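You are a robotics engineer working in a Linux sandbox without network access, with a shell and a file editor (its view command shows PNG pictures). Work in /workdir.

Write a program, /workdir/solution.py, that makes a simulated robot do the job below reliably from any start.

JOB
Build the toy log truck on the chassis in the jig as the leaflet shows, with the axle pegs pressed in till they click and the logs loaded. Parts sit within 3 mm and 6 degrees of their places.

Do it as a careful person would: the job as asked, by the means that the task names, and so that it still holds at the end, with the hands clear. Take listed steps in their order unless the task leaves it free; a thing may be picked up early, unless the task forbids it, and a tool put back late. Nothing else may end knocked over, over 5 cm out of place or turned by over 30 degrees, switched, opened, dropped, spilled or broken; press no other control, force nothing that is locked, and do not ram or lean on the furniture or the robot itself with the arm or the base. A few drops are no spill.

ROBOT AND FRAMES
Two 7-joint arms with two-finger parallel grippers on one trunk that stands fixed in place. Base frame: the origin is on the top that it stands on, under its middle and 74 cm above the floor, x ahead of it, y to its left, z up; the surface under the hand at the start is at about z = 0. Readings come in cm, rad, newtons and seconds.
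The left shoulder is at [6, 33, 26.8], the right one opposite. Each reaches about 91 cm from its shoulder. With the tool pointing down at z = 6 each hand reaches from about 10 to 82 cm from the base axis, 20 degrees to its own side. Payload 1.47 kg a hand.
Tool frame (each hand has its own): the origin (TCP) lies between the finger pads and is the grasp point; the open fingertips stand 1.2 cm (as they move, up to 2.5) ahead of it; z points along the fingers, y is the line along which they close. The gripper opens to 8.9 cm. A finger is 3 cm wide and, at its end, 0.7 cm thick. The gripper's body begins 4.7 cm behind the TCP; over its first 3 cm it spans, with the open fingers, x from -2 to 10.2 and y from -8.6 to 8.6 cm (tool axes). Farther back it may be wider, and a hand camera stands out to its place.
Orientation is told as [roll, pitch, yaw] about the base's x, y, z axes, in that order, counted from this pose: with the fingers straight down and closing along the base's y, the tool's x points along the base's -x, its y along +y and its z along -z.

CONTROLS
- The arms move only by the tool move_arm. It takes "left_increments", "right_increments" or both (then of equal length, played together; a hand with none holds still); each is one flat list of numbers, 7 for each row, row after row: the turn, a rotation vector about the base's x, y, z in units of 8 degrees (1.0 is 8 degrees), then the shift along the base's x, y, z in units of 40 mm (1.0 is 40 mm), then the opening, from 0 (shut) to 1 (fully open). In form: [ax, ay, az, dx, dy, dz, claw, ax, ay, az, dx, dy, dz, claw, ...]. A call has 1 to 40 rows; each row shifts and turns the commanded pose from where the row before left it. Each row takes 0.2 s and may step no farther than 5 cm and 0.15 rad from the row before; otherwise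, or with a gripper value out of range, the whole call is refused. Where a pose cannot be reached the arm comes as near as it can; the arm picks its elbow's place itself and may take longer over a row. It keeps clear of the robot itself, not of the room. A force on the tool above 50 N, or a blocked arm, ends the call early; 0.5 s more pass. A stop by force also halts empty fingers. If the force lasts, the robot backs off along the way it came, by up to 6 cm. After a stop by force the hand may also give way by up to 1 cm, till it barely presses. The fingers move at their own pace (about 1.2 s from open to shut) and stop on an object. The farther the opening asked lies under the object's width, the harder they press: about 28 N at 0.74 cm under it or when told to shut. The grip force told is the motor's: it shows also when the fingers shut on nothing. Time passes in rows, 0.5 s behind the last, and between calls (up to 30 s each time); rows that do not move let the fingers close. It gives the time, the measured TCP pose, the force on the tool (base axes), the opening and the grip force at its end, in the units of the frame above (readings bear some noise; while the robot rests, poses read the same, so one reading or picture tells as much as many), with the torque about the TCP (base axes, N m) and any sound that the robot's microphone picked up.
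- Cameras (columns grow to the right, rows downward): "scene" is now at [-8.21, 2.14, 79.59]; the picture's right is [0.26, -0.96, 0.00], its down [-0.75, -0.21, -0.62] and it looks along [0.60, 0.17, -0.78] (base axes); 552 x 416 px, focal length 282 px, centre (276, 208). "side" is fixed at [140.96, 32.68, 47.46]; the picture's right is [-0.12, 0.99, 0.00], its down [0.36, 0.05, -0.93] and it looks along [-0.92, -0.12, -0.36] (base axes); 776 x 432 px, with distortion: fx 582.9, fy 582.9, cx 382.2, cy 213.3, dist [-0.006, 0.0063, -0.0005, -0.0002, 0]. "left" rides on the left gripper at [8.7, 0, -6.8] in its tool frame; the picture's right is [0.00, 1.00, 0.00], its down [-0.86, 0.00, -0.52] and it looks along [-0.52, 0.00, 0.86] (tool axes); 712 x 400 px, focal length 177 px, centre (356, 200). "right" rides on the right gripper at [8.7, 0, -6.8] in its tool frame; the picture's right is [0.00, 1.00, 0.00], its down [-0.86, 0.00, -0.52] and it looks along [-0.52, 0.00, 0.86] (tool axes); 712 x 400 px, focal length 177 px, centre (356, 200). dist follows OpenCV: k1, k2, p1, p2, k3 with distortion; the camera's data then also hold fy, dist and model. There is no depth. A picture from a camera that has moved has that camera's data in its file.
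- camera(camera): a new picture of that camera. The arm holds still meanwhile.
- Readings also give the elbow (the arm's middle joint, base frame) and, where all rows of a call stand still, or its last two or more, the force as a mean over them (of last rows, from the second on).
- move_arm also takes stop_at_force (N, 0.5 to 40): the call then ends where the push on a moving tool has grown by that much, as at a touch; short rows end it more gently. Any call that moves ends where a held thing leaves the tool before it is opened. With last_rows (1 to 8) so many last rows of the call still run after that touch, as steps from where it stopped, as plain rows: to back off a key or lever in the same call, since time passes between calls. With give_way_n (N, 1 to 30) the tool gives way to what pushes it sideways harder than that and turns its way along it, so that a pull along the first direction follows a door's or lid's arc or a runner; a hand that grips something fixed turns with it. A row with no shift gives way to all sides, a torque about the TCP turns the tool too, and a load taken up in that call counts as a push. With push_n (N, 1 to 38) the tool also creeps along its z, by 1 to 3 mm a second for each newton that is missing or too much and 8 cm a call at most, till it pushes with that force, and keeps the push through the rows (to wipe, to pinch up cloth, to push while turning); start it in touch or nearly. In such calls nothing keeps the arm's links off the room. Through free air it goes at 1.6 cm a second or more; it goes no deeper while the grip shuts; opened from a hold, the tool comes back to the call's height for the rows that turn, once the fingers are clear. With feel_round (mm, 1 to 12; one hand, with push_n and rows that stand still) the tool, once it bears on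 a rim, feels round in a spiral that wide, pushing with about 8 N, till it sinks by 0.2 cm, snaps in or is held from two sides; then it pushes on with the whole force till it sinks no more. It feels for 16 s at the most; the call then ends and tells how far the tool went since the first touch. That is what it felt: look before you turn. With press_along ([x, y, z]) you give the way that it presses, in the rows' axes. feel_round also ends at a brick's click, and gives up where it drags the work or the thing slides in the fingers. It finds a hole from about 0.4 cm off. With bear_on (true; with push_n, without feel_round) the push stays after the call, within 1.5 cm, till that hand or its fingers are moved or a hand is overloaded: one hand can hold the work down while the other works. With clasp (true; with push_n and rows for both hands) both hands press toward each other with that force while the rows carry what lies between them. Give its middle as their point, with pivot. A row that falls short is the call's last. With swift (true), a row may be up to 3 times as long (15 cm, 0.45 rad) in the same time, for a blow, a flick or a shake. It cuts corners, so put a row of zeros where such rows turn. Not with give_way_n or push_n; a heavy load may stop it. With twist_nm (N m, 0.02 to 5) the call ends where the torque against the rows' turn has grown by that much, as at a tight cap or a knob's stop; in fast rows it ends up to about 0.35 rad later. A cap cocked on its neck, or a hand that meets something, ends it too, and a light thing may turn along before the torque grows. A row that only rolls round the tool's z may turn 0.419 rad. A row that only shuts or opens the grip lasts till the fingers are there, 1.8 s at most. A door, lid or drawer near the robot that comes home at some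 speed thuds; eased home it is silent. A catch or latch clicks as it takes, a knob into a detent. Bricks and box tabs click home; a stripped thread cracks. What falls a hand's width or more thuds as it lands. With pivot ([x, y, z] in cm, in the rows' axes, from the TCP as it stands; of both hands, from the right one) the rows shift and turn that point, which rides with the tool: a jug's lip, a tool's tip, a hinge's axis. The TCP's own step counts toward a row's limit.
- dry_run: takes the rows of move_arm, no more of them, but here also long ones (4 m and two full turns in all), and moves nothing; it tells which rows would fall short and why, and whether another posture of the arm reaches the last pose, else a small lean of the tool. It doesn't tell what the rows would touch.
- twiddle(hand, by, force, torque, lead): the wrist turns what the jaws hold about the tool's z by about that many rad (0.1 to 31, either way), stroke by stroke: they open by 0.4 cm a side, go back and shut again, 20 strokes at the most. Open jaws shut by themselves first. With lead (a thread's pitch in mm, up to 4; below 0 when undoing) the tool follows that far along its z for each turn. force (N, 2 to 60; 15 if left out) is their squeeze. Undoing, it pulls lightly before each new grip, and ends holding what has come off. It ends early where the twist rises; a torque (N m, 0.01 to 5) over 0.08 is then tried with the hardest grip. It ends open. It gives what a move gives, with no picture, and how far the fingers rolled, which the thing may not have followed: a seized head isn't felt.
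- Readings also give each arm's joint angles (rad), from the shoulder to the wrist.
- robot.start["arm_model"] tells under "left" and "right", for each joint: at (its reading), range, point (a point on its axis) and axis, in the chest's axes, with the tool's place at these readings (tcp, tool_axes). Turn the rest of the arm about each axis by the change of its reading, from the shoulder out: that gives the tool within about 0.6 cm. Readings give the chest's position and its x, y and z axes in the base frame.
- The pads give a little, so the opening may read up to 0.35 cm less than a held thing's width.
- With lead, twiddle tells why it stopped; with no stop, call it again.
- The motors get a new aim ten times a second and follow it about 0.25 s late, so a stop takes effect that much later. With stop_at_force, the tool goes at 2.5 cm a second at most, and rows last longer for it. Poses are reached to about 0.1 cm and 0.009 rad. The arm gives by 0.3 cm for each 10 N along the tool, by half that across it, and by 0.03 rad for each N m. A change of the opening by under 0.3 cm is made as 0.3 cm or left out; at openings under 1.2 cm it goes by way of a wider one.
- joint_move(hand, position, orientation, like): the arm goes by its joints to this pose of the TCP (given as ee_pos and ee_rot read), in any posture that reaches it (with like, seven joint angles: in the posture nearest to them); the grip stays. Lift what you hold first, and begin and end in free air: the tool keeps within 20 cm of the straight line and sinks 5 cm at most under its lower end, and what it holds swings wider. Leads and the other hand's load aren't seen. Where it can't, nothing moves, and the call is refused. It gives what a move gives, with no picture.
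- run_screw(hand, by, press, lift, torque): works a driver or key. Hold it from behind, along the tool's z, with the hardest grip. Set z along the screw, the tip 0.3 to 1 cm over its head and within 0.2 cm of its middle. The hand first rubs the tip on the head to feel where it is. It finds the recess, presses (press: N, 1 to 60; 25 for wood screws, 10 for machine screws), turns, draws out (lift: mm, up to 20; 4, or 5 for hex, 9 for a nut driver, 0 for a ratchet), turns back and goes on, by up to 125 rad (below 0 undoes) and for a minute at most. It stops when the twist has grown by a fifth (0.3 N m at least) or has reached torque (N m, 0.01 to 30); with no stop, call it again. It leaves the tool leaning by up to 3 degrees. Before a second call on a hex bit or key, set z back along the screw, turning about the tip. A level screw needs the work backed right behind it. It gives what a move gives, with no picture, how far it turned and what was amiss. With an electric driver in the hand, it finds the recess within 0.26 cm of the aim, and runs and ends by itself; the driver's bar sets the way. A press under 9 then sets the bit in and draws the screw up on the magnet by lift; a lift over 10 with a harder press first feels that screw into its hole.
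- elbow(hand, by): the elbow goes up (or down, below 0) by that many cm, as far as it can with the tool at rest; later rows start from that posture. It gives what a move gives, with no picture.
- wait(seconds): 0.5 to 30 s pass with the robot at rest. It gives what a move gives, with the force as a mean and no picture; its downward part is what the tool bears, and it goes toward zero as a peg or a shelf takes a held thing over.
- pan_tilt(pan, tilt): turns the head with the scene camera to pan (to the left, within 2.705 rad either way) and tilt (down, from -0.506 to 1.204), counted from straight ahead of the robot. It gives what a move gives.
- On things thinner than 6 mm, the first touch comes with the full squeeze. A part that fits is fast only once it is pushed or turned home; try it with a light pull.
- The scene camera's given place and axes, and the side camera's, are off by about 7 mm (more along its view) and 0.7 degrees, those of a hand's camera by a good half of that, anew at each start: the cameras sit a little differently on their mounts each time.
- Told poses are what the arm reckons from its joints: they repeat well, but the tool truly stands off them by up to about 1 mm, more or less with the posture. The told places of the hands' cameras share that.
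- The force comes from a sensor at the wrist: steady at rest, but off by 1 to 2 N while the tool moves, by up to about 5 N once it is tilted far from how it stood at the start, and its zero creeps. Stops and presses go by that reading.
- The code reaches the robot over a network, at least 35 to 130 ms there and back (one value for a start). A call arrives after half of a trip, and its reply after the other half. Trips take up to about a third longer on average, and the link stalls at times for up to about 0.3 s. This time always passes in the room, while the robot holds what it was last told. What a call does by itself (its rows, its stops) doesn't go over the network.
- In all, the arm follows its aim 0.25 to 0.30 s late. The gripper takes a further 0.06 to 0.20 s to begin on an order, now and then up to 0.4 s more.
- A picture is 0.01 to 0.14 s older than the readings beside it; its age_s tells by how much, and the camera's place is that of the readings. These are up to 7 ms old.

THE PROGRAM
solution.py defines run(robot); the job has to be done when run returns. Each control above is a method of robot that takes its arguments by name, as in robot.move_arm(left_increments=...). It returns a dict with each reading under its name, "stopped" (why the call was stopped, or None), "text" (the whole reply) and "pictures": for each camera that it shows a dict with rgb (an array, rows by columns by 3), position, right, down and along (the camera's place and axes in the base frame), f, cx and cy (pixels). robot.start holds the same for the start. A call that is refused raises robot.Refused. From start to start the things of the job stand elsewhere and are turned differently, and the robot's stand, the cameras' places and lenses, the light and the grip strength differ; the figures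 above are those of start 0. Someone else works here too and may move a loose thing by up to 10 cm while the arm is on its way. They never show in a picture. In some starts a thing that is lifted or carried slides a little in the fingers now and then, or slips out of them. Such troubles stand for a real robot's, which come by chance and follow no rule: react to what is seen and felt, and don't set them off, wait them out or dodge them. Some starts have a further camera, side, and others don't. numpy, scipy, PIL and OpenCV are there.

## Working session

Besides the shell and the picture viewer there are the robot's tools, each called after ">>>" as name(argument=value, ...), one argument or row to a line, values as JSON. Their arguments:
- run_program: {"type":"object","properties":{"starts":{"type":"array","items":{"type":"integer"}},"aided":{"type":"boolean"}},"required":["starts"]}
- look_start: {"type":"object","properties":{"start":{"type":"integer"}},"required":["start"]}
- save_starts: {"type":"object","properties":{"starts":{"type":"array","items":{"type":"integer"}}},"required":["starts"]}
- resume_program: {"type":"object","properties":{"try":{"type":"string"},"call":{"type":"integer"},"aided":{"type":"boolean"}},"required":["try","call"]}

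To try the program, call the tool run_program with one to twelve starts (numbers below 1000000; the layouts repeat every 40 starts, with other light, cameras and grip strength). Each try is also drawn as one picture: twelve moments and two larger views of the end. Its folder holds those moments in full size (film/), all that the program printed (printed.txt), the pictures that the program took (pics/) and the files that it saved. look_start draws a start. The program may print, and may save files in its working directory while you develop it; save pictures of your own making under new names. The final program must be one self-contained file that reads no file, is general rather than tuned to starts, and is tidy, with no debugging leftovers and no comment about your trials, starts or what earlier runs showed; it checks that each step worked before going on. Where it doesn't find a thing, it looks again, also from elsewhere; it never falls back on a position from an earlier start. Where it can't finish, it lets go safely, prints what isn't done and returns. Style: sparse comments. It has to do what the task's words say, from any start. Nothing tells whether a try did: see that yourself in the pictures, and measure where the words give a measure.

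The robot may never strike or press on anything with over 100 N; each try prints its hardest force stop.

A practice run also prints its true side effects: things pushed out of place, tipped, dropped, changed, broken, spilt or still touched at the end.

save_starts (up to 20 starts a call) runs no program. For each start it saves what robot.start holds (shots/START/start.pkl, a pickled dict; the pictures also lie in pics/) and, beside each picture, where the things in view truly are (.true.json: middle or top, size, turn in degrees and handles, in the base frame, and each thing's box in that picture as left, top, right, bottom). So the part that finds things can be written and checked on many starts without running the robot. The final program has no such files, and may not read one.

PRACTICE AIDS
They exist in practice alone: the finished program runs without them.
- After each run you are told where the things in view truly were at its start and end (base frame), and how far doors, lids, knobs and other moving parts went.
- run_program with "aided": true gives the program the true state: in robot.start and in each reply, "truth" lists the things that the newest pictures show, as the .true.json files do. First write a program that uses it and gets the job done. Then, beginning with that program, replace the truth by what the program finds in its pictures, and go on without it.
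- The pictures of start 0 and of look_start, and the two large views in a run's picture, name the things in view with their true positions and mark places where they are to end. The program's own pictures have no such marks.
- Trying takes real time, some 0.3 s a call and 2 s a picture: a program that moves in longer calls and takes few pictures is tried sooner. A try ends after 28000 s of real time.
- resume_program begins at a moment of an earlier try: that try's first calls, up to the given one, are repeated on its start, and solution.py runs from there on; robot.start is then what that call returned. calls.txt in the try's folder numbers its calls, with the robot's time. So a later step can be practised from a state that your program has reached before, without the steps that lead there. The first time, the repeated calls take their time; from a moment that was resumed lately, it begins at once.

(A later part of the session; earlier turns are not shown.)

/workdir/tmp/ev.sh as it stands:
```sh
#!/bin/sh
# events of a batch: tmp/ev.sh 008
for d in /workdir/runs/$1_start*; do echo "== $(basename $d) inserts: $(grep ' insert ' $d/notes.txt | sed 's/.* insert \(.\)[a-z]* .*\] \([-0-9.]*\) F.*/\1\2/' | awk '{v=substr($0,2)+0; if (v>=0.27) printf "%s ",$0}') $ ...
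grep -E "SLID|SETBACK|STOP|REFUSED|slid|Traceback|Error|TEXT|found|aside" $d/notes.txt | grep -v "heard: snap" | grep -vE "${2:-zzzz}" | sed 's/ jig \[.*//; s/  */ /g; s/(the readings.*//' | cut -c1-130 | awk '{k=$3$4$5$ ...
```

>>> run_program(
  starts=[212,213,214,215,216,217,218,219,220,221,222,223],
)

```text
start 212: the program ran to its end; ended at 549 s after 400 calls; force stops 0; side effects: none; picture: runs/024_start212/film.png
truly, at the start (base frame, cm): log truck cab middle [66.0, -0.4, 4.3], turned -162.0 degrees; walnut truck wheel middle [66.8, 15.9, 3.9], turned 45.0 degrees; walnut truck wheel middle [41.3, 41.3, 3.9], turned 45.0 degrees; walnut truck wheel middle [61.1, 10.2, 3.9], turned 45.0 degrees; walnut truck wheel middle [35.7, 35.7, 3.9], turned 45.0 degrees; red stake middle [72.1, 10.6, 4.3], turned 135.0 degrees; red stake middle [68.2, 6.7, 4.3], turned 135.0 degrees; red stake middle [76.0, 6.7, 4.3], turned 135.0 degrees; red stake middle [72.1, 2.8, 4.3], turned 135.0 degrees; oak toy log middle [31.2, 41.7, 2.5], turned 135.0 degrees; oak toy log middle [27.3, 45.6, 2.5], turned 135.0 degrees; oak toy log middle [39.3, 54.0, 2.5], turned 135.0 degrees; headed axle peg middle [74.9, 24.1, 3.2], turned -136.0 degrees; headed axle peg middle [49.6, 49.4, 3.2], turned -135.0 degrees; headed axle peg middle [71.3, 20.6, 3.2], turned -136.0 degrees; headed axle peg middle [46.1, 45.9, 3.2], turned -135.0 degrees
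truly, at the end (base frame, cm): log truck cab middle [58.4, 33.0, 8.1], turned 135.0 degrees; walnut truck wheel middle [62.0, 30.1, 3.9], turned -134.0 degrees; walnut truck wheel middle [55.5, 36.5, 3.9], turned -135.0 degrees; walnut truck wheel middle [52.9, 21.0, 3.9], turned 45.0 degrees; walnut truck wheel middle [46.5, 27.5, 3.9], turned 45.0 degrees; red stake middle [51.1, 30.2, 6.8], turned 165.0 degrees; red stake middle [45.5, 24.5, 6.8], turned 150.0 degrees; red stake middle [55.6, 25.8, 6.8], turned 150.0 degrees; red stake middle [50.0, 20.1, 6.8], turned 165.0 degrees; oak toy log middle [51.6, 24.1, 6.3], turned 135.0 degrees; oak toy log middle [49.6, 26.2, 6.3], turned 135.0 degrees; oak toy log middle [50.6, 25.1, 8.0], turned 135.0 degrees; headed axle peg middle [61.7, 30.4, 3.9], turned -135.0 degrees; headed axle peg middle [55.8, 36.3, 3.9], turned -134.0 degrees; headed axle peg middle [52.7, 21.3, 3.9], turned -134.0 degrees; headed axle peg middle [46.8, 27.2, 3.9], turned -135.0 degrees
The truck is built.

start 213: the program ran to its end; ended at 561 s after 420 calls; force stops 0; side effects: none; picture: runs/024_start213/film.png
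truly, at the start (base frame, cm): log truck cab middle [53.3, 12.7, 4.3], turned -6.0 degrees; walnut truck wheel middle [66.8, 15.9, 3.9], turned 45.0 degrees; walnut truck wheel middle [41.3, 41.3, 3.9], turned 45.0 degrees; walnut truck wheel middle [61.1, 10.2, 3.9], turned 45.0 degrees; walnut truck wheel middle [35.7, 35.7, 3.9], turned 45.0 degrees; red stake middle [72.1, 10.6, 4.3], turned 135.0 degrees; red stake middle [68.2, 6.7, 4.3], turned 135.0 degrees; red stake middle [76.0, 6.7, 4.3], turned 135.0 degrees; red stake middle [72.1, 2.8, 4.3], turned 135.0 degrees; oak toy log middle [31.2, 41.7, 2.5], turned 135.0 degrees; oak toy log middle [27.3, 45.6, 2.5], turned 135.0 degrees; oak toy log middle [39.3, 54.0, 2.5], turned 135.0 degrees; headed axle peg middle [74.9, 24.1, 3.2], turned -136.0 degrees; headed axle peg middle [49.6, 49.4, 3.2], turned -135.0 degrees; headed axle peg middle [71.3, 20.6, 3.2], turned -136.0 degrees; headed axle peg middle [46.1, 45.9, 3.2], turned -135.0 degrees
truly, at the end (base frame, cm): log truck cab middle [58.4, 33.0, 8.1], turned 135.0 degrees; walnut truck wheel middle [62.0, 30.1, 3.9], turned -133.0 degrees; walnut truck wheel middle [55.6, 36.5, 3.9], turned -135.0 degrees; walnut truck wheel middle [52.9, 21.0, 3.9], turned 45.0 degrees; walnut truck wheel middle [46.5, 27.4, 3.9], turned 45.0 degrees; red stake middle [51.2, 30.1, 6.8], turned 165.0 degrees; red stake middle [45.6, 24.4, 6.8], turned 150.0 degrees; red stake middle [55.6, 25.8, 6.8], turned 150.0 degrees; red stake middle [49.9, 20.1, 6.8], turned 165.0 degrees; oak toy log middle [51.5, 24.1, 6.3], turned 135.0 degrees; oak toy log middle [49.7, 26.0, 6.3], turned 134.0 degrees; oak toy log middle [50.6, 25.1, 8.0], turned 135.0 degrees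; headed axle peg middle [61.7, 30.4, 3.9], turned -135.0 degrees; headed axle peg middle [55.9, 36.2, 3.9], turned -135.0 degrees; headed axle peg middle [52.6, 21.3, 3.9], turned -135.0 degrees; headed axle peg middle [46.8, 27.1, 3.9], turned -135.0 degrees
The truck is built.

start 214: the program ran to its end; ended at 774 s after 516 calls; force stops 0; side effects: none; picture: runs/024_start214/film.png
truly, at the start (base frame, cm): log truck cab middle [51.9, -3.9, 4.3], turned 156.0 degrees; walnut truck wheel middle [59.7, -5.3, 3.9], turned 45.0 degrees; walnut truck wheel middle [34.2, 20.1, 3.9], turned 45.0 degrees; walnut truck wheel middle [54.0, -11.0, 3.9], turned 45.0 degrees; walnut truck wheel middle [28.6, 14.5, 3.9], turned 45.0 degrees; red stake middle [65.1, -10.6, 4.3], turned 135.0 degrees; red stake middle [61.2, -14.5, 4.3], turned 135.0 degrees; red stake middle [68.9, -14.5, 4.3], turned 135.0 degrees; red stake middle [65.1, -18.4, 4.3], turned 135.0 degrees; oak toy log middle [24.1, 20.5, 2.5], turned 135.0 degrees; oak toy log middle [20.2, 24.3, 2.5], turned 135.0 degrees; oak toy log middle [32.2, 32.8, 2.5], turned 135.0 degrees; headed axle peg middle [67.8, 2.9, 3.2], turned -136.0 degrees; headed axle peg middle [42.5, 28.2, 3.2], turned -135.0 degrees; headed axle peg middle [64.2, -0.6, 3.2], turned -136.0 degrees; headed axle peg middle [39.0, 24.7, 3.2], turned -135.0 degrees
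truly, at the end (base frame, cm): log truck cab middle [51.3, 11.7, 8.1], turned 135.0 degrees; walnut truck wheel middle [54.9, 8.9, 3.9], turned -135.0 degrees; walnut truck wheel middle [48.4, 15.3, 3.9], turned -135.0 degrees; walnut truck wheel middle [45.9, -0.2, 3.9], turned 45.0 degrees; walnut truck wheel middle [39.4, 6.2, 3.9], turned 45.0 degrees; red stake middle [44.1, 8.9, 6.8], turned 150.0 degrees; red stake middle [38.5, 3.3, 6.8], turned 120.0 degrees; red stake middle [48.4, 4.5, 6.8], turned 180.0 degrees; red stake middle [42.8, -1.2, 6.8], turned 113.0 degrees; oak toy log middle [42.5, 4.9, 6.3], turned 135.0 degrees; oak toy log middle [43.5, 4.0, 8.0], turned -45.0 degrees; oak toy log middle [44.5, 3.1, 6.3], turned 135.0 degrees; headed axle peg middle [54.6, 9.2, 3.9], turned -135.0 degrees; headed axle peg middle [48.7, 15.0, 3.9], turned -134.0 degrees; headed axle peg middle [45.6, 0.1, 3.9], turned -135.0 degrees; headed axle peg middle [39.7, 5.9, 3.9], turned -135.0 degrees
Setback: the wheel slipped out of the fingers
The truck is built.

start 215: the program ran to its end; ended at 558 s after 406 calls; force stops 0; side effects: none; picture: runs/024_start215/film.png
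truly, at the start (base frame, cm): log truck cab middle [63.0, -6.6, 4.3], turned 75.0 degrees; walnut truck wheel middle [66.8, 8.8, 3.9], turned 45.0 degrees; walnut truck wheel middle [41.3, 34.2, 3.9], turned 45.0 degrees; walnut truck wheel middle [61.1, 3.1, 3.9], turned 45.0 degrees; walnut truck wheel middle [35.7, 28.6, 3.9], turned 45.0 degrees; red stake middle [72.1, 3.5, 4.3], turned 135.0 degrees; red stake middle [68.2, -0.4, 4.3], turned 135.0 degrees; red stake middle [76.0, -0.4, 4.3], turned 135.0 degrees; red stake middle [72.1, -4.3, 4.3], turned 135.0 degrees; oak toy log middle [31.2, 34.6, 2.5], turned 135.0 degrees; oak toy log middle [27.3, 38.5, 2.5], turned 135.0 degrees; oak toy log middle [39.3, 47.0, 2.5], turned 135.0 degrees; headed axle peg middle [74.9, 17.0, 3.2], turned -136.0 degrees; headed axle peg middle [49.6, 42.3, 3.2], turned -135.0 degrees; headed axle peg middle [71.3, 13.5, 3.2], turned -136.0 degrees; headed axle peg middle [46.1, 38.8, 3.2], turned -135.0 degrees
truly, at the end (base frame, cm): log truck cab middle [58.5, 25.9, 8.1], turned 136.0 degrees; walnut truck wheel middle [62.0, 23.0, 3.9], turned -135.0 degrees; walnut truck wheel middle [55.6, 29.4, 3.9], turned -135.0 degrees; walnut truck wheel middle [53.0, 14.0, 3.9], turned 45.0 degrees; walnut truck wheel middle [46.5, 20.4, 3.9], turned 46.0 degrees; red stake middle [51.3, 23.0, 6.8], turned 165.0 degrees; red stake middle [45.6, 17.3, 6.8], turned 165.0 degrees; red stake middle [55.6, 18.7, 6.8], turned -165.0 degrees; red stake middle [49.9, 13.1, 6.8], turned 120.0 degrees; oak toy log middle [51.5, 17.1, 6.3], turned 135.0 degrees; oak toy log middle [49.8, 18.9, 6.3], turned 135.0 degrees; oak toy log middle [50.6, 17.9, 8.1], turned 135.0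 degrees; headed axle peg middle [61.7, 23.3, 3.9], turned -135.0 degrees; headed axle peg middle [55.9, 29.1, 3.9], turned -134.0 degrees; headed axle peg middle [52.7, 14.2, 3.9], turned -134.0 degrees; headed axle peg middle [46.8, 20.1, 3.9], turned -135.0 degrees
The truck is built.

start 216: the program ran to its end; ended at 545 s after 393 calls; force stops 0; side effects: none; picture: runs/024_start216/film.png
truly, at the start (base frame, cm): log truck cab middle [80.5, 4.1, 4.3], turned -49.0 degrees; walnut truck wheel middle [66.8, 8.8, 3.9], turned 45.0 degrees; walnut truck wheel middle [41.3, 34.2, 3.9], turned 45.0 degrees; walnut truck wheel middle [61.1, 3.1, 3.9], turned 45.0 degrees; walnut truck wheel middle [35.7, 28.6, 3.9], turned 45.0 degrees; red stake middle [72.1, 3.5, 4.3], turned 135.0 degrees; red stake middle [68.2, -0.4, 4.3], turned 135.0 degrees; red stake middle [76.0, -0.4, 4.3], turned 135.0 degrees; red stake middle [72.1, -4.3, 4.3], turned 135.0 degrees; oak toy log middle [31.2, 34.6, 2.5], turned 135.0 degrees; oak toy log middle [27.3, 38.5, 2.5], turned 135.0 degrees; oak toy log middle [39.3, 47.0, 2.5], turned 135.0 degrees; headed axle peg middle [74.9, 17.0, 3.2], turned -136.0 degrees; headed axle peg middle [49.6, 42.3, 3.2], turned -135.0 degrees; headed axle peg middle [71.3, 13.5, 3.2], turned -136.0 degrees; headed axle peg middle [46.1, 38.8, 3.2], turned -135.0 degrees
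truly, at the end (base frame, cm): log truck cab middle [58.4, 25.9, 8.1], turned 135.0 degrees; walnut truck wheel middle [62.0, 23.0, 3.9], turned -135.0 degrees; walnut truck wheel middle [55.5, 29.4, 3.9], turned -135.0 degrees; walnut truck wheel middle [52.9, 13.9, 3.9], turned 45.0 degrees; walnut truck wheel middle [46.5, 20.4, 3.9], turned 45.0 degrees; red stake middle [51.2, 23.0, 6.8], turned 165.0 degrees; red stake middle [45.6, 17.3, 6.8], turned 165.0 degrees; red stake middle [55.6, 18.6, 6.8], turned -165.0 degrees; red stake middle [50.0, 13.0, 6.8], turned 150.0 degrees; oak toy log middle [51.6, 17.0, 6.3], turned 135.0 degrees; oak toy log middle [49.6, 19.0, 6.3], turned 135.0 degrees; oak toy log middle [50.7, 18.0, 8.0], turned 135.0 degrees; headed axle peg middle [61.7, 23.3, 3.9], turned -135.0 degrees; headed axle peg middle [55.8, 29.1, 3.9], turned -134.0 degrees; headed axle peg middle [52.7, 14.2, 3.9], turned -134.0 degrees; headed axle peg middle [46.8, 20.0, 3.9], turned -135.0 degrees
The truck is built.

start 217: the program ran to its end; ended at 794 s after 532 calls; force stops 0; side effects: none; picture: runs/024_start217/film.png
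truly, at the start (base frame, cm): log truck cab middle [76.4, 8.9, 4.3], turned -44.0 degrees; walnut truck wheel middle [66.8, 8.8, 3.9], turned 45.0 degrees; walnut truck wheel middle [41.3, 34.2, 3.9], turned 45.0 degrees; walnut truck wheel middle [61.1, 3.1, 3.9], turned 45.0 degrees; walnut truck wheel middle [35.7, 28.6, 3.9], turned 45.0 degrees; red stake middle [72.1, 3.5, 4.3], turned 135.0 degrees; red stake middle [68.2, -0.4, 4.3], turned 135.0 degrees; red stake middle [76.0, -0.4, 4.3], turned 135.0 degrees; red stake middle [72.1, -4.3, 4.3], turned 135.0 degrees; oak toy log middle [31.2, 34.6, 2.5], turned 135.0 degrees; oak toy log middle [27.3, 38.5, 2.5], turned 135.0 degrees; oak toy log middle [39.3, 47.0, 2.5], turned 135.0 degrees; headed axle peg middle [74.9, 17.0, 3.2], turned -136.0 degrees; headed axle peg middle [49.6, 42.3, 3.2], turned -135.0 degrees; headed axle peg middle [71.3, 13.5, 3.2], turned -136.0 degrees; headed axle peg middle [46.1, 38.8, 3.2], turned -135.0 degrees
truly, at the end (base frame, cm): log truck cab middle [58.4, 25.9, 8.1], turned 135.0 degrees; walnut truck wheel middle [62.0, 23.0, 3.9], turned -135.0 degrees; walnut truck wheel middle [55.5, 29.4, 3.9], turned -135.0 degrees; walnut truck wheel middle [46.5, 20.4, 3.9], turned 46.0 degrees; walnut truck wheel middle [52.9, 13.9, 3.9], turned 45.0 degrees; red stake middle [51.2, 23.0, 6.8], turned 164.0 degrees; red stake middle [45.6, 17.3, 6.8], turned 164.0 degrees; red stake middle [55.6, 18.7, 6.8], turned -164.0 degrees; red stake middle [49.9, 13.1, 6.8], turned 150.0 degrees; oak toy log middle [51.5, 17.1, 6.3], turned 134.0 degrees; oak toy log middle [49.7, 19.0, 6.3], turned 135.0 degrees; oak toy log middle [50.5, 18.0, 8.0], turned 135.0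 degrees; headed axle peg middle [61.7, 23.3, 3.9], turned -135.0 degrees; headed axle peg middle [55.9, 29.1, 3.9], turned -135.0 degrees; headed axle peg middle [52.6, 14.2, 3.9], turned -135.0 degrees; headed axle peg middle [46.8, 20.0, 3.9], turned -135.0 degrees
Setback: the wheel slipped out of the fingers
Setback: the wheel slipped out of the fingers
The truck is built.

start 218: the program ran to its end; ended at 691 s after 477 calls; force stops 0; side effects: none; picture: runs/024_start218/film.png
truly, at the start (base frame, cm): log truck cab middle [70.6, 24.8, 4.3], turned -73.0 degrees; walnut truck wheel middle [66.8, 8.8, 3.9], turned 45.0 degrees; walnut truck wheel middle [41.3, 34.2, 3.9], turned 45.0 degrees; walnut truck wheel middle [61.1, 3.1, 3.9], turned 45.0 degrees; walnut truck wheel middle [35.7, 28.6, 3.9], turned 45.0 degrees; red stake middle [72.1, 3.5, 4.3], turned 135.0 degrees; red stake middle [68.2, -0.4, 4.3], turned 135.0 degrees; red stake middle [76.0, -0.4, 4.3], turned 135.0 degrees; red stake middle [72.1, -4.2, 4.3], turned 135.0 degrees; oak toy log middle [31.2, 34.6, 2.5], turned 135.0 degrees; oak toy log middle [27.3, 38.5, 2.5], turned 135.0 degrees; oak toy log middle [39.3, 47.0, 2.5], turned 135.0 degrees; headed axle peg middle [74.9, 17.1, 3.2], turned -136.0 degrees; headed axle peg middle [49.6, 42.3, 3.2], turned -135.0 degrees; headed axle peg middle [71.3, 13.5, 3.2], turned -136.0 degrees; headed axle peg middle [46.1, 38.8, 3.2], turned -135.0 degrees
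truly, at the end (base frame, cm): log truck cab middle [58.4, 25.9, 8.1], turned 135.0 degrees; walnut truck wheel middle [62.0, 23.0, 3.9], turned -129.0 degrees; walnut truck wheel middle [55.5, 29.4, 3.9], turned -135.0 degrees; walnut truck wheel middle [52.9, 13.9, 3.9], turned 45.0 degrees; walnut truck wheel middle [46.5, 20.4, 3.9], turned 45.0 degrees; red stake middle [51.2, 23.0, 6.8], turned 165.0 degrees; red stake middle [45.6, 17.3, 6.8], turned 164.0 degrees; red stake middle [55.5, 18.7, 6.8], turned -165.0 degrees; red stake middle [50.0, 13.0, 6.8], turned 150.0 degrees; oak toy log middle [51.6, 17.1, 6.3], turned 135.0 degrees; oak toy log middle [49.7, 19.0, 6.3], turned -45.0 degrees; oak toy log middle [50.8, 18.2, 8.0], turned 135.0 degrees; headed axle peg middle [61.6, 23.4, 3.9], turned -135.0 degrees; headed axle peg middle [55.8, 29.1, 3.9], turned -134.0 degrees; headed axle peg middle [52.7, 14.2, 3.9], turned -134.0 degrees; headed axle peg middle [46.8, 20.0, 3.9], turned -135.0 degrees
Setback: the log slipped out of the fingers
The truck is built.

start 219: the program ran to its end; ended at 598 s after 431 calls; force stops 0; side effects: none; picture: runs/024_start219/film.png
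truly, at the start (base frame, cm): log truck cab middle [63.0, -4.5, 4.3], turned 82.0 degrees; walnut truck wheel middle [66.8, 8.8, 3.9], turned 45.0 degrees; walnut truck wheel middle [41.3, 34.2, 3.9], turned 45.0 degrees; walnut truck wheel middle [61.1, 3.1, 3.9], turned 45.0 degrees; walnut truck wheel middle [35.7, 28.6, 3.9], turned 45.0 degrees; red stake middle [72.1, 3.5, 4.3], turned 135.0 degrees; red stake middle [68.2, -0.4, 4.3], turned 135.0 degrees; red stake middle [76.0, -0.4, 4.3], turned 135.0 degrees; red stake middle [72.1, -4.3, 4.3], turned 135.0 degrees; oak toy log middle [31.2, 34.6, 2.5], turned 135.0 degrees; oak toy log middle [27.3, 38.5, 2.5], turned 135.0 degrees; oak toy log middle [39.3, 47.0, 2.5], turned 135.0 degrees; headed axle peg middle [74.9, 17.0, 3.2], turned -136.0 degrees; headed axle peg middle [49.6, 42.3, 3.2], turned -135.0 degrees; headed axle peg middle [71.3, 13.5, 3.2], turned -136.0 degrees; headed axle peg middle [46.1, 38.8, 3.2], turned -135.0 degrees
truly, at the end (base frame, cm): log truck cab middle [58.4, 25.8, 8.1], turned 135.0 degrees; walnut truck wheel middle [62.0, 23.0, 3.9], turned -135.0 degrees; walnut truck wheel middle [55.5, 29.4, 3.9], turned -135.0 degrees; walnut truck wheel middle [52.9, 13.9, 3.9], turned 45.0 degrees; walnut truck wheel middle [46.5, 20.4, 3.9], turned 45.0 degrees; red stake middle [51.2, 23.0, 6.8], turned 165.0 degrees; red stake middle [45.5, 17.4, 6.8], turned 165.0 degrees; red stake middle [55.6, 18.6, 6.8], turned -165.0 degrees; red stake middle [49.9, 13.0, 6.8], turned 150.0 degrees; oak toy log middle [51.6, 17.1, 6.3], turned 135.0 degrees; oak toy log middle [49.7, 19.1, 6.3], turned 135.0 degrees; oak toy log middle [50.7, 18.1, 8.0], turned 135.0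 degrees; headed axle peg middle [61.7, 23.3, 3.9], turned -135.0 degrees; headed axle peg middle [55.8, 29.1, 3.9], turned -134.0 degrees; headed axle peg middle [52.6, 14.2, 3.9], turned -134.0 degrees; headed axle peg middle [46.8, 20.0, 3.9], turned -135.0 degrees
The truck is built.

start 220: the program ran to its end; ended at 589 s after 424 calls; force stops 0; side effects: none; picture: runs/024_start220/film.png
truly, at the start (base frame, cm): log truck cab middle [82.9, 18.4, 3.5], turned -147.0 degrees; walnut truck wheel middle [59.7, 15.9, 3.9], turned 45.0 degrees; walnut truck wheel middle [34.3, 41.3, 3.9], turned 45.0 degrees; walnut truck wheel middle [54.1, 10.2, 3.9], turned 45.0 degrees; walnut truck wheel middle [28.6, 35.7, 3.9], turned 45.0 degrees; red stake middle [65.1, 10.6, 4.3], turned 135.0 degrees; red stake middle [61.2, 6.7, 4.3], turned 135.0 degrees; red stake middle [68.9, 6.7, 4.3], turned 135.0 degrees; red stake middle [65.1, 2.8, 4.3], turned 135.0 degrees; oak toy log middle [24.1, 41.7, 2.5], turned 135.0 degrees; oak toy log middle [20.2, 45.6, 2.5], turned 135.0 degrees; oak toy log middle [32.2, 54.0, 2.5], turned 135.0 degrees; headed axle peg middle [67.8, 24.1, 3.2], turned -136.0 degrees; headed axle peg middle [42.5, 49.4, 3.2], turned -135.0 degrees; headed axle peg middle [64.2, 20.6, 3.2], turned -136.0 degrees; headed axle peg middle [39.0, 45.9, 3.2], turned -135.0 degrees
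truly, at the end (base frame, cm): log truck cab middle [51.3, 33.0, 8.1], turned 135.0 degrees; walnut truck wheel middle [54.9, 30.1, 3.9], turned -135.0 degrees; walnut truck wheel middle [48.5, 36.5, 3.9], turned -135.0 degrees; walnut truck wheel middle [45.9, 21.0, 3.9], turned 45.0 degrees; walnut truck wheel middle [39.4, 27.5, 3.9], turned 45.0 degrees; red stake middle [44.1, 30.2, 6.8], turned 150.0 degrees; red stake middle [38.4, 24.5, 6.8], turned 150.0 degrees; red stake middle [48.5, 25.7, 6.8], turned -180.0 degrees; red stake middle [42.9, 20.1, 6.8], turned 150.0 degrees; oak toy log middle [42.6, 26.3, 6.3], turned 135.0 degrees; oak toy log middle [43.5, 25.2, 8.0], turned 135.0 degrees; oak toy log middle [44.5, 24.2, 6.3], turned 135.0 degrees; headed axle peg middle [54.6, 30.4, 3.9], turned -135.0 degrees; headed axle peg middle [48.8, 36.2, 3.9], turned -134.0 degrees; headed axle peg middle [45.7, 21.2, 3.9], turned -135.0 degrees; headed axle peg middle [39.7, 27.2, 3.9], turned -135.0 degrees
The truck is built.

start 221: the program ran to its end; ended at 714 s after 503 calls; force stops 0; side effects: none; picture: runs/024_start221/film.png
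truly, at the start (base frame, cm): log truck cab middle [90.2, 12.3, 3.9], turned 21.0 degrees; walnut truck wheel middle [66.8, 15.9, 3.9], turned 45.0 degrees; walnut truck wheel middle [41.3, 41.3, 3.9], turned 45.0 degrees; walnut truck wheel middle [61.1, 10.2, 3.9], turned 45.0 degrees; walnut truck wheel middle [35.7, 35.7, 3.9], turned 45.0 degrees; red stake middle [72.1, 10.6, 4.3], turned 135.0 degrees; red stake middle [68.2, 6.7, 4.3], turned 135.0 degrees; red stake middle [76.0, 6.7, 4.3], turned 135.0 degrees; red stake middle [72.1, 2.8, 4.3], turned 135.0 degrees; oak toy log middle [31.2, 41.7, 2.5], turned 135.0 degrees; oak toy log middle [27.3, 45.6, 2.5], turned 135.0 degrees; oak toy log middle [39.3, 54.0, 2.5], turned 135.0 degrees; headed axle peg middle [74.9, 24.1, 3.2], turned -136.0 degrees; headed axle peg middle [49.6, 49.4, 3.2], turned -135.0 degrees; headed axle peg middle [71.3, 20.6, 3.2], turned -136.0 degrees; headed axle peg middle [46.1, 45.9, 3.2], turned -135.0 degrees
truly, at the end (base frame, cm): log truck cab middle [58.4, 32.9, 8.1], turned 135.0 degrees; walnut truck wheel middle [62.0, 30.0, 3.9], turned -135.0 degrees; walnut truck wheel middle [55.5, 36.5, 3.9], turned -135.0 degrees; walnut truck wheel middle [52.9, 21.0, 3.9], turned 45.0 degrees; walnut truck wheel middle [46.5, 27.4, 3.9], turned 45.0 degrees; red stake middle [51.2, 30.0, 6.8], turned 165.0 degrees; red stake middle [45.6, 24.3, 6.8], turned 150.0 degrees; red stake middle [55.5, 25.7, 6.8], turned 151.0 degrees; red stake middle [49.8, 20.1, 6.8], turned 165.0 degrees; oak toy log middle [51.5, 24.2, 6.3], turned 135.0 degrees; oak toy log middle [49.6, 26.0, 6.3], turned 135.0 degrees; oak toy log middle [50.6, 25.1, 8.0], turned 135.0 degrees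; headed axle peg middle [61.7, 30.3, 3.9], turned -135.0 degrees; headed axle peg middle [55.8, 36.2, 3.9], turned -134.0 degrees; headed axle peg middle [52.6, 21.3, 3.9], turned -135.0 degrees; headed axle peg middle [46.8, 27.1, 3.9], turned -135.0 degrees
Setback: the wheel does not sit in its place
The truck is built.

start 222: the program ran to its end; ended at 611 s after 429 calls; force stops 0; side effects: none; picture: runs/024_start222/film.png
truly, at the start (base frame, cm): log truck cab middle [85.4, 7.7, 4.3], turned -60.0 degrees; walnut truck wheel middle [66.8, 8.8, 3.9], turned 45.0 degrees; walnut truck wheel middle [41.3, 34.2, 3.9], turned 45.0 degrees; walnut truck wheel middle [61.1, 3.1, 3.9], turned 45.0 degrees; walnut truck wheel middle [35.7, 28.6, 3.9], turned 45.0 degrees; red stake middle [72.1, 3.5, 4.3], turned 135.0 degrees; red stake middle [68.2, -0.4, 4.3], turned 135.0 degrees; red stake middle [76.0, -0.4, 4.3], turned 135.0 degrees; red stake middle [72.1, -4.3, 4.3], turned 135.0 degrees; oak toy log middle [31.2, 34.6, 2.5], turned 135.0 degrees; oak toy log middle [27.3, 38.5, 2.5], turned 135.0 degrees; oak toy log middle [39.3, 47.0, 2.5], turned 135.0 degrees; headed axle peg middle [74.9, 17.0, 3.2], turned -136.0 degrees; headed axle peg middle [49.6, 42.3, 3.2], turned -135.0 degrees; headed axle peg middle [71.3, 13.5, 3.2], turned -136.0 degrees; headed axle peg middle [46.1, 38.8, 3.2], turned -135.0 degrees
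truly, at the end (base frame, cm): log truck cab middle [58.4, 25.8, 8.1], turned 136.0 degrees; walnut truck wheel middle [62.0, 23.0, 3.9], turned -135.0 degrees; walnut truck wheel middle [55.5, 29.4, 3.9], turned -135.0 degrees; walnut truck wheel middle [52.9, 13.9, 3.9], turned 45.0 degrees; walnut truck wheel middle [46.4, 20.4, 3.9], turned 45.0 degrees; red stake middle [51.2, 23.0, 6.8], turned 165.0 degrees; red stake middle [45.6, 17.3, 6.8], turned 165.0 degrees; red stake middle [55.6, 18.7, 6.8], turned -165.0 degrees; red stake middle [49.9, 13.0, 6.8], turned 150.0 degrees; oak toy log middle [51.5, 17.1, 6.3], turned 136.0 degrees; oak toy log middle [49.6, 19.0, 6.3], turned 135.0 degrees; oak toy log middle [50.6, 18.0, 8.0], turned 135.0 degrees; headed axle peg middle [61.7, 23.3, 3.9], turned -135.0 degrees; headed axle peg middle [55.9, 29.1, 3.9], turned -135.0 degrees; headed axle peg middle [52.7, 14.2, 3.9], turned -134.0 degrees; headed axle peg middle [46.8, 20.1, 3.9], turned -135.0 degrees
The truck is built.

start 223: the program ran to its end; ended at 622 s after 413 calls; force stops 0; side effects: none; picture: runs/024_start223/film.png
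truly, at the start (base frame, cm): log truck cab middle [88.2, 9.5, 3.7], turned -35.0 degrees; walnut truck wheel middle [66.8, 15.9, 3.9], turned 45.0 degrees; walnut truck wheel middle [41.3, 41.3, 3.9], turned 45.0 degrees; walnut truck wheel middle [61.1, 10.2, 3.9], turned 45.0 degrees; walnut truck wheel middle [35.7, 35.7, 3.9], turned 45.0 degrees; red stake middle [72.1, 10.6, 4.3], turned 135.0 degrees; red stake middle [68.2, 6.7, 4.3], turned 135.0 degrees; red stake middle [76.0, 6.7, 4.3], turned 135.0 degrees; red stake middle [72.1, 2.8, 4.3], turned 135.0 degrees; oak toy log middle [31.2, 41.7, 2.5], turned 135.0 degrees; oak toy log middle [27.3, 45.6, 2.5], turned 135.0 degrees; oak toy log middle [39.3, 54.0, 2.5], turned 135.0 degrees; headed axle peg middle [74.9, 24.1, 3.2], turned -135.0 degrees; headed axle peg middle [49.6, 49.4, 3.2], turned -135.0 degrees; headed axle peg middle [71.3, 20.6, 3.2], turned -135.0 degrees; headed axle peg middle [46.1, 45.9, 3.2], turned -135.0 degrees
truly, at the end (base frame, cm): log truck cab middle [58.5, 32.9, 8.1], turned 135.0 degrees; walnut truck wheel middle [62.0, 30.1, 3.9], turned -135.0 degrees; walnut truck wheel middle [55.6, 36.5, 3.9], turned -135.0 degrees; walnut truck wheel middle [52.9, 21.0, 3.9], turned 45.0 degrees; walnut truck wheel middle [46.5, 27.5, 3.9], turned 45.0 degrees; red stake middle [51.2, 30.0, 6.8], turned 166.0 degrees; red stake middle [45.6, 24.4, 6.8], turned 150.0 degrees; red stake middle [55.5, 25.7, 6.8], turned 150.0 degrees; red stake middle [49.9, 20.1, 6.8], turned 165.0 degrees; oak toy log middle [51.5, 24.1, 6.3], turned 135.0 degrees; oak toy log middle [49.6, 26.0, 6.3], turned 135.0 degrees; oak toy log middle [50.6, 25.1, 8.0], turned 135.0 degrees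; headed axle peg middle [61.7, 30.4, 3.9], turned -135.0 degrees; headed axle peg middle [55.9, 36.2, 3.9], turned -134.0 degrees; headed axle peg middle [52.6, 21.3, 3.9], turned -134.0 degrees; headed axle peg middle [46.8, 27.2, 3.9], turned -135.0 degrees
The truck is built.
```

```bash
cd /workdir && wc -l dev/*.py && cat mk.sh && tmp/ev.sh 024 2>&1 | tail -40
```

```text
    87 dev/a_geom.py
   136 dev/b_model.py
   217 dev/c_vision.py
   147 dev/d_find.py
   155 dev/e_arm.py
    34 dev/exp0.py
   173 dev/f_plan.py
   300 dev/g_cell.py
   147 dev/g_stand.py
   524 dev/h_job.py
    45 dev/kin0.py
    59 dev/z_cab.py
    58 dev/z_debug.py
    74 dev/z_drop.py
    72 dev/z_exp.py
  2228 total
#!/bin/sh
cd /workdir; cat dev/[a-h]_*.py dev/${1:-z_debug}.py > solution.py; python3 -c "import ast;ast.parse(open('/workdir/solution.py').read())"
[145 236s] found wheel [-6.75 -6.55 2.5 ] [ 6.9 -5.5 79.9] 0.81
[164 268s] aside cab [ 0.11 -0.04 0.06] [0. 0.2 0.2] 0.83 F [0.6 0.4 0.5] w 8.87
[184 308s] aside wheel [-0.22 0.16 0.06] [ 0.5 0.7 -0.3] 0.98 F [-0.1 0.1 0.9] w 8.87
== 024_start215 inserts:  [406 558s] real 979 MB
[29 62s] found cab [-13.54 -26.2 1.47] [ -0.3 0.1 -59.5] 0.91
== 024_start216 inserts: w0.43  [393 545s] real 1051 M
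[27 58s] found cab [ 6.3 -30.99 1.45] [ -0. 0.1 176.6] 0.93
== 024_start217 inserts: w0.40  [532 794s] real 1496 M
[27 64s] found cab [ 6.79 -24.68 1.44] [ -0.5 -0.2 -179.2] 0.95
[51 98s] STOP stopped in row 8 (left hand): the held thing left the tool; the commanded pose is now the measured one
[51 98s] SETBACK the wheel slipped out of the fingers 0.00
[81 149s] found wheel [ 3.31 14.09 3.91] [-49.8 93.7 94.5] 0.96
[111 189s] STOP stopped in row 14 (left hand): the held thing left the tool; the commanded pose is now the measured one
[111 189s] SETBACK the wheel slipped out of the fingers 0.00
[143 243s] found wheel [-5.49 14. 2.15] [177.9 -26.4 -1. ] 0.95
[181 304s] aside wheel [ 0.19 -0.17 0.06] [0.4 0.4 2.3] 0.99 F [ 0.2 -0.1 -0.1] w 8.89
[220 373s] aside cab [ 0.05 -0.08 0.08] [-0. -0. 0.3] 0.93 F [ 0.4 0.2 -0.5] w 8.86
== 024_start218 inserts: c1.25 c1.26 c1.24 c1.28  [477 691s] real 1361 M
[27 60s] found cab [13.99 -9.29 1.43] [ 0. -1. 151.7] 0.81
[50 100s] aside cab [-0.2 -0.03 0.05] [0.1 0.1 0.2] 0.85 F [-0. 0. 0.1] w 8.89
[406 560s] STOP stopped in row 7 (left hand): the held thing left the tool; the commanded pose is now the measured one
[406 560s] SETBACK the log slipped out of the fingers 0.00
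[435 612s] found log [-6.96 27.91 2.59] [-80. -61.4 80.5] 0.96
== 024_start219 inserts: w0.52  [431 598s] real 1128 M
[28 59s] found cab [-12.06 -24.7 1.45] [ -0.1 0. -53.4] 0.90
[109 167s] aside cab [-0.03 -0.31 0.05] [0.1 0.1 0.1] 0.93 F [ 0.4 0. -0.1] w 8.87
== 024_start220 inserts: p1.91 p1.92  [424 589s] real 1059 M
[28 60s] found cab [ 17.4 -32.36 0.72] [13.9 11.1 78. ] 0.74
== 024_start221 inserts: w0.47 w0.48 w0.49 w0.50 w0.52  [503 714s] real 1343 M
[27 66s] found cab [ 13.98 -36.38 1.07] [ 8.6 13.4 -114.4] 0.81
[85 141s] SLID wheel [ 0.08 0.05 -0.35] [ 9.7 -0. 2.6] 0.76
[104 162s] SETBACK the wheel does not sit in its place 0.00
[142 228s] found wheel [-6.28 -4.62 4.33] [80.6 -2.1 1.5] 0.90
[365 511s] aside cab [-0.37 -0.02 0.02] [ 0.5 -0.2 -0. ] 0.85 F [ 0.6 -0. 0.3] w 8.89
== 024_start222 inserts: w0.49 w0.40  [429 611s] real 1210 M
[29 71s] found cab [ 12.38 -31.89 1.47] [ -0. -0. 165.5] 0.75
[274 388s] aside cab [0.21 0.08 0.09] [ 0.2 -0.1 -0.6] 0.73 F [0.6 0.9 0.4] w 8.87
== 024_start223 inserts:  [413 622s] real 1194 M
[29 71s] found cab [ 10.37 -36.4 1.07] [ -3.3 36. -166.5] 0.68
[269 405s] aside cab [0.05 0.31 0.07] [-0.1 0.1 0.2] 0.87 F [ 0.1 -0.1 0.1] w 8.83
```

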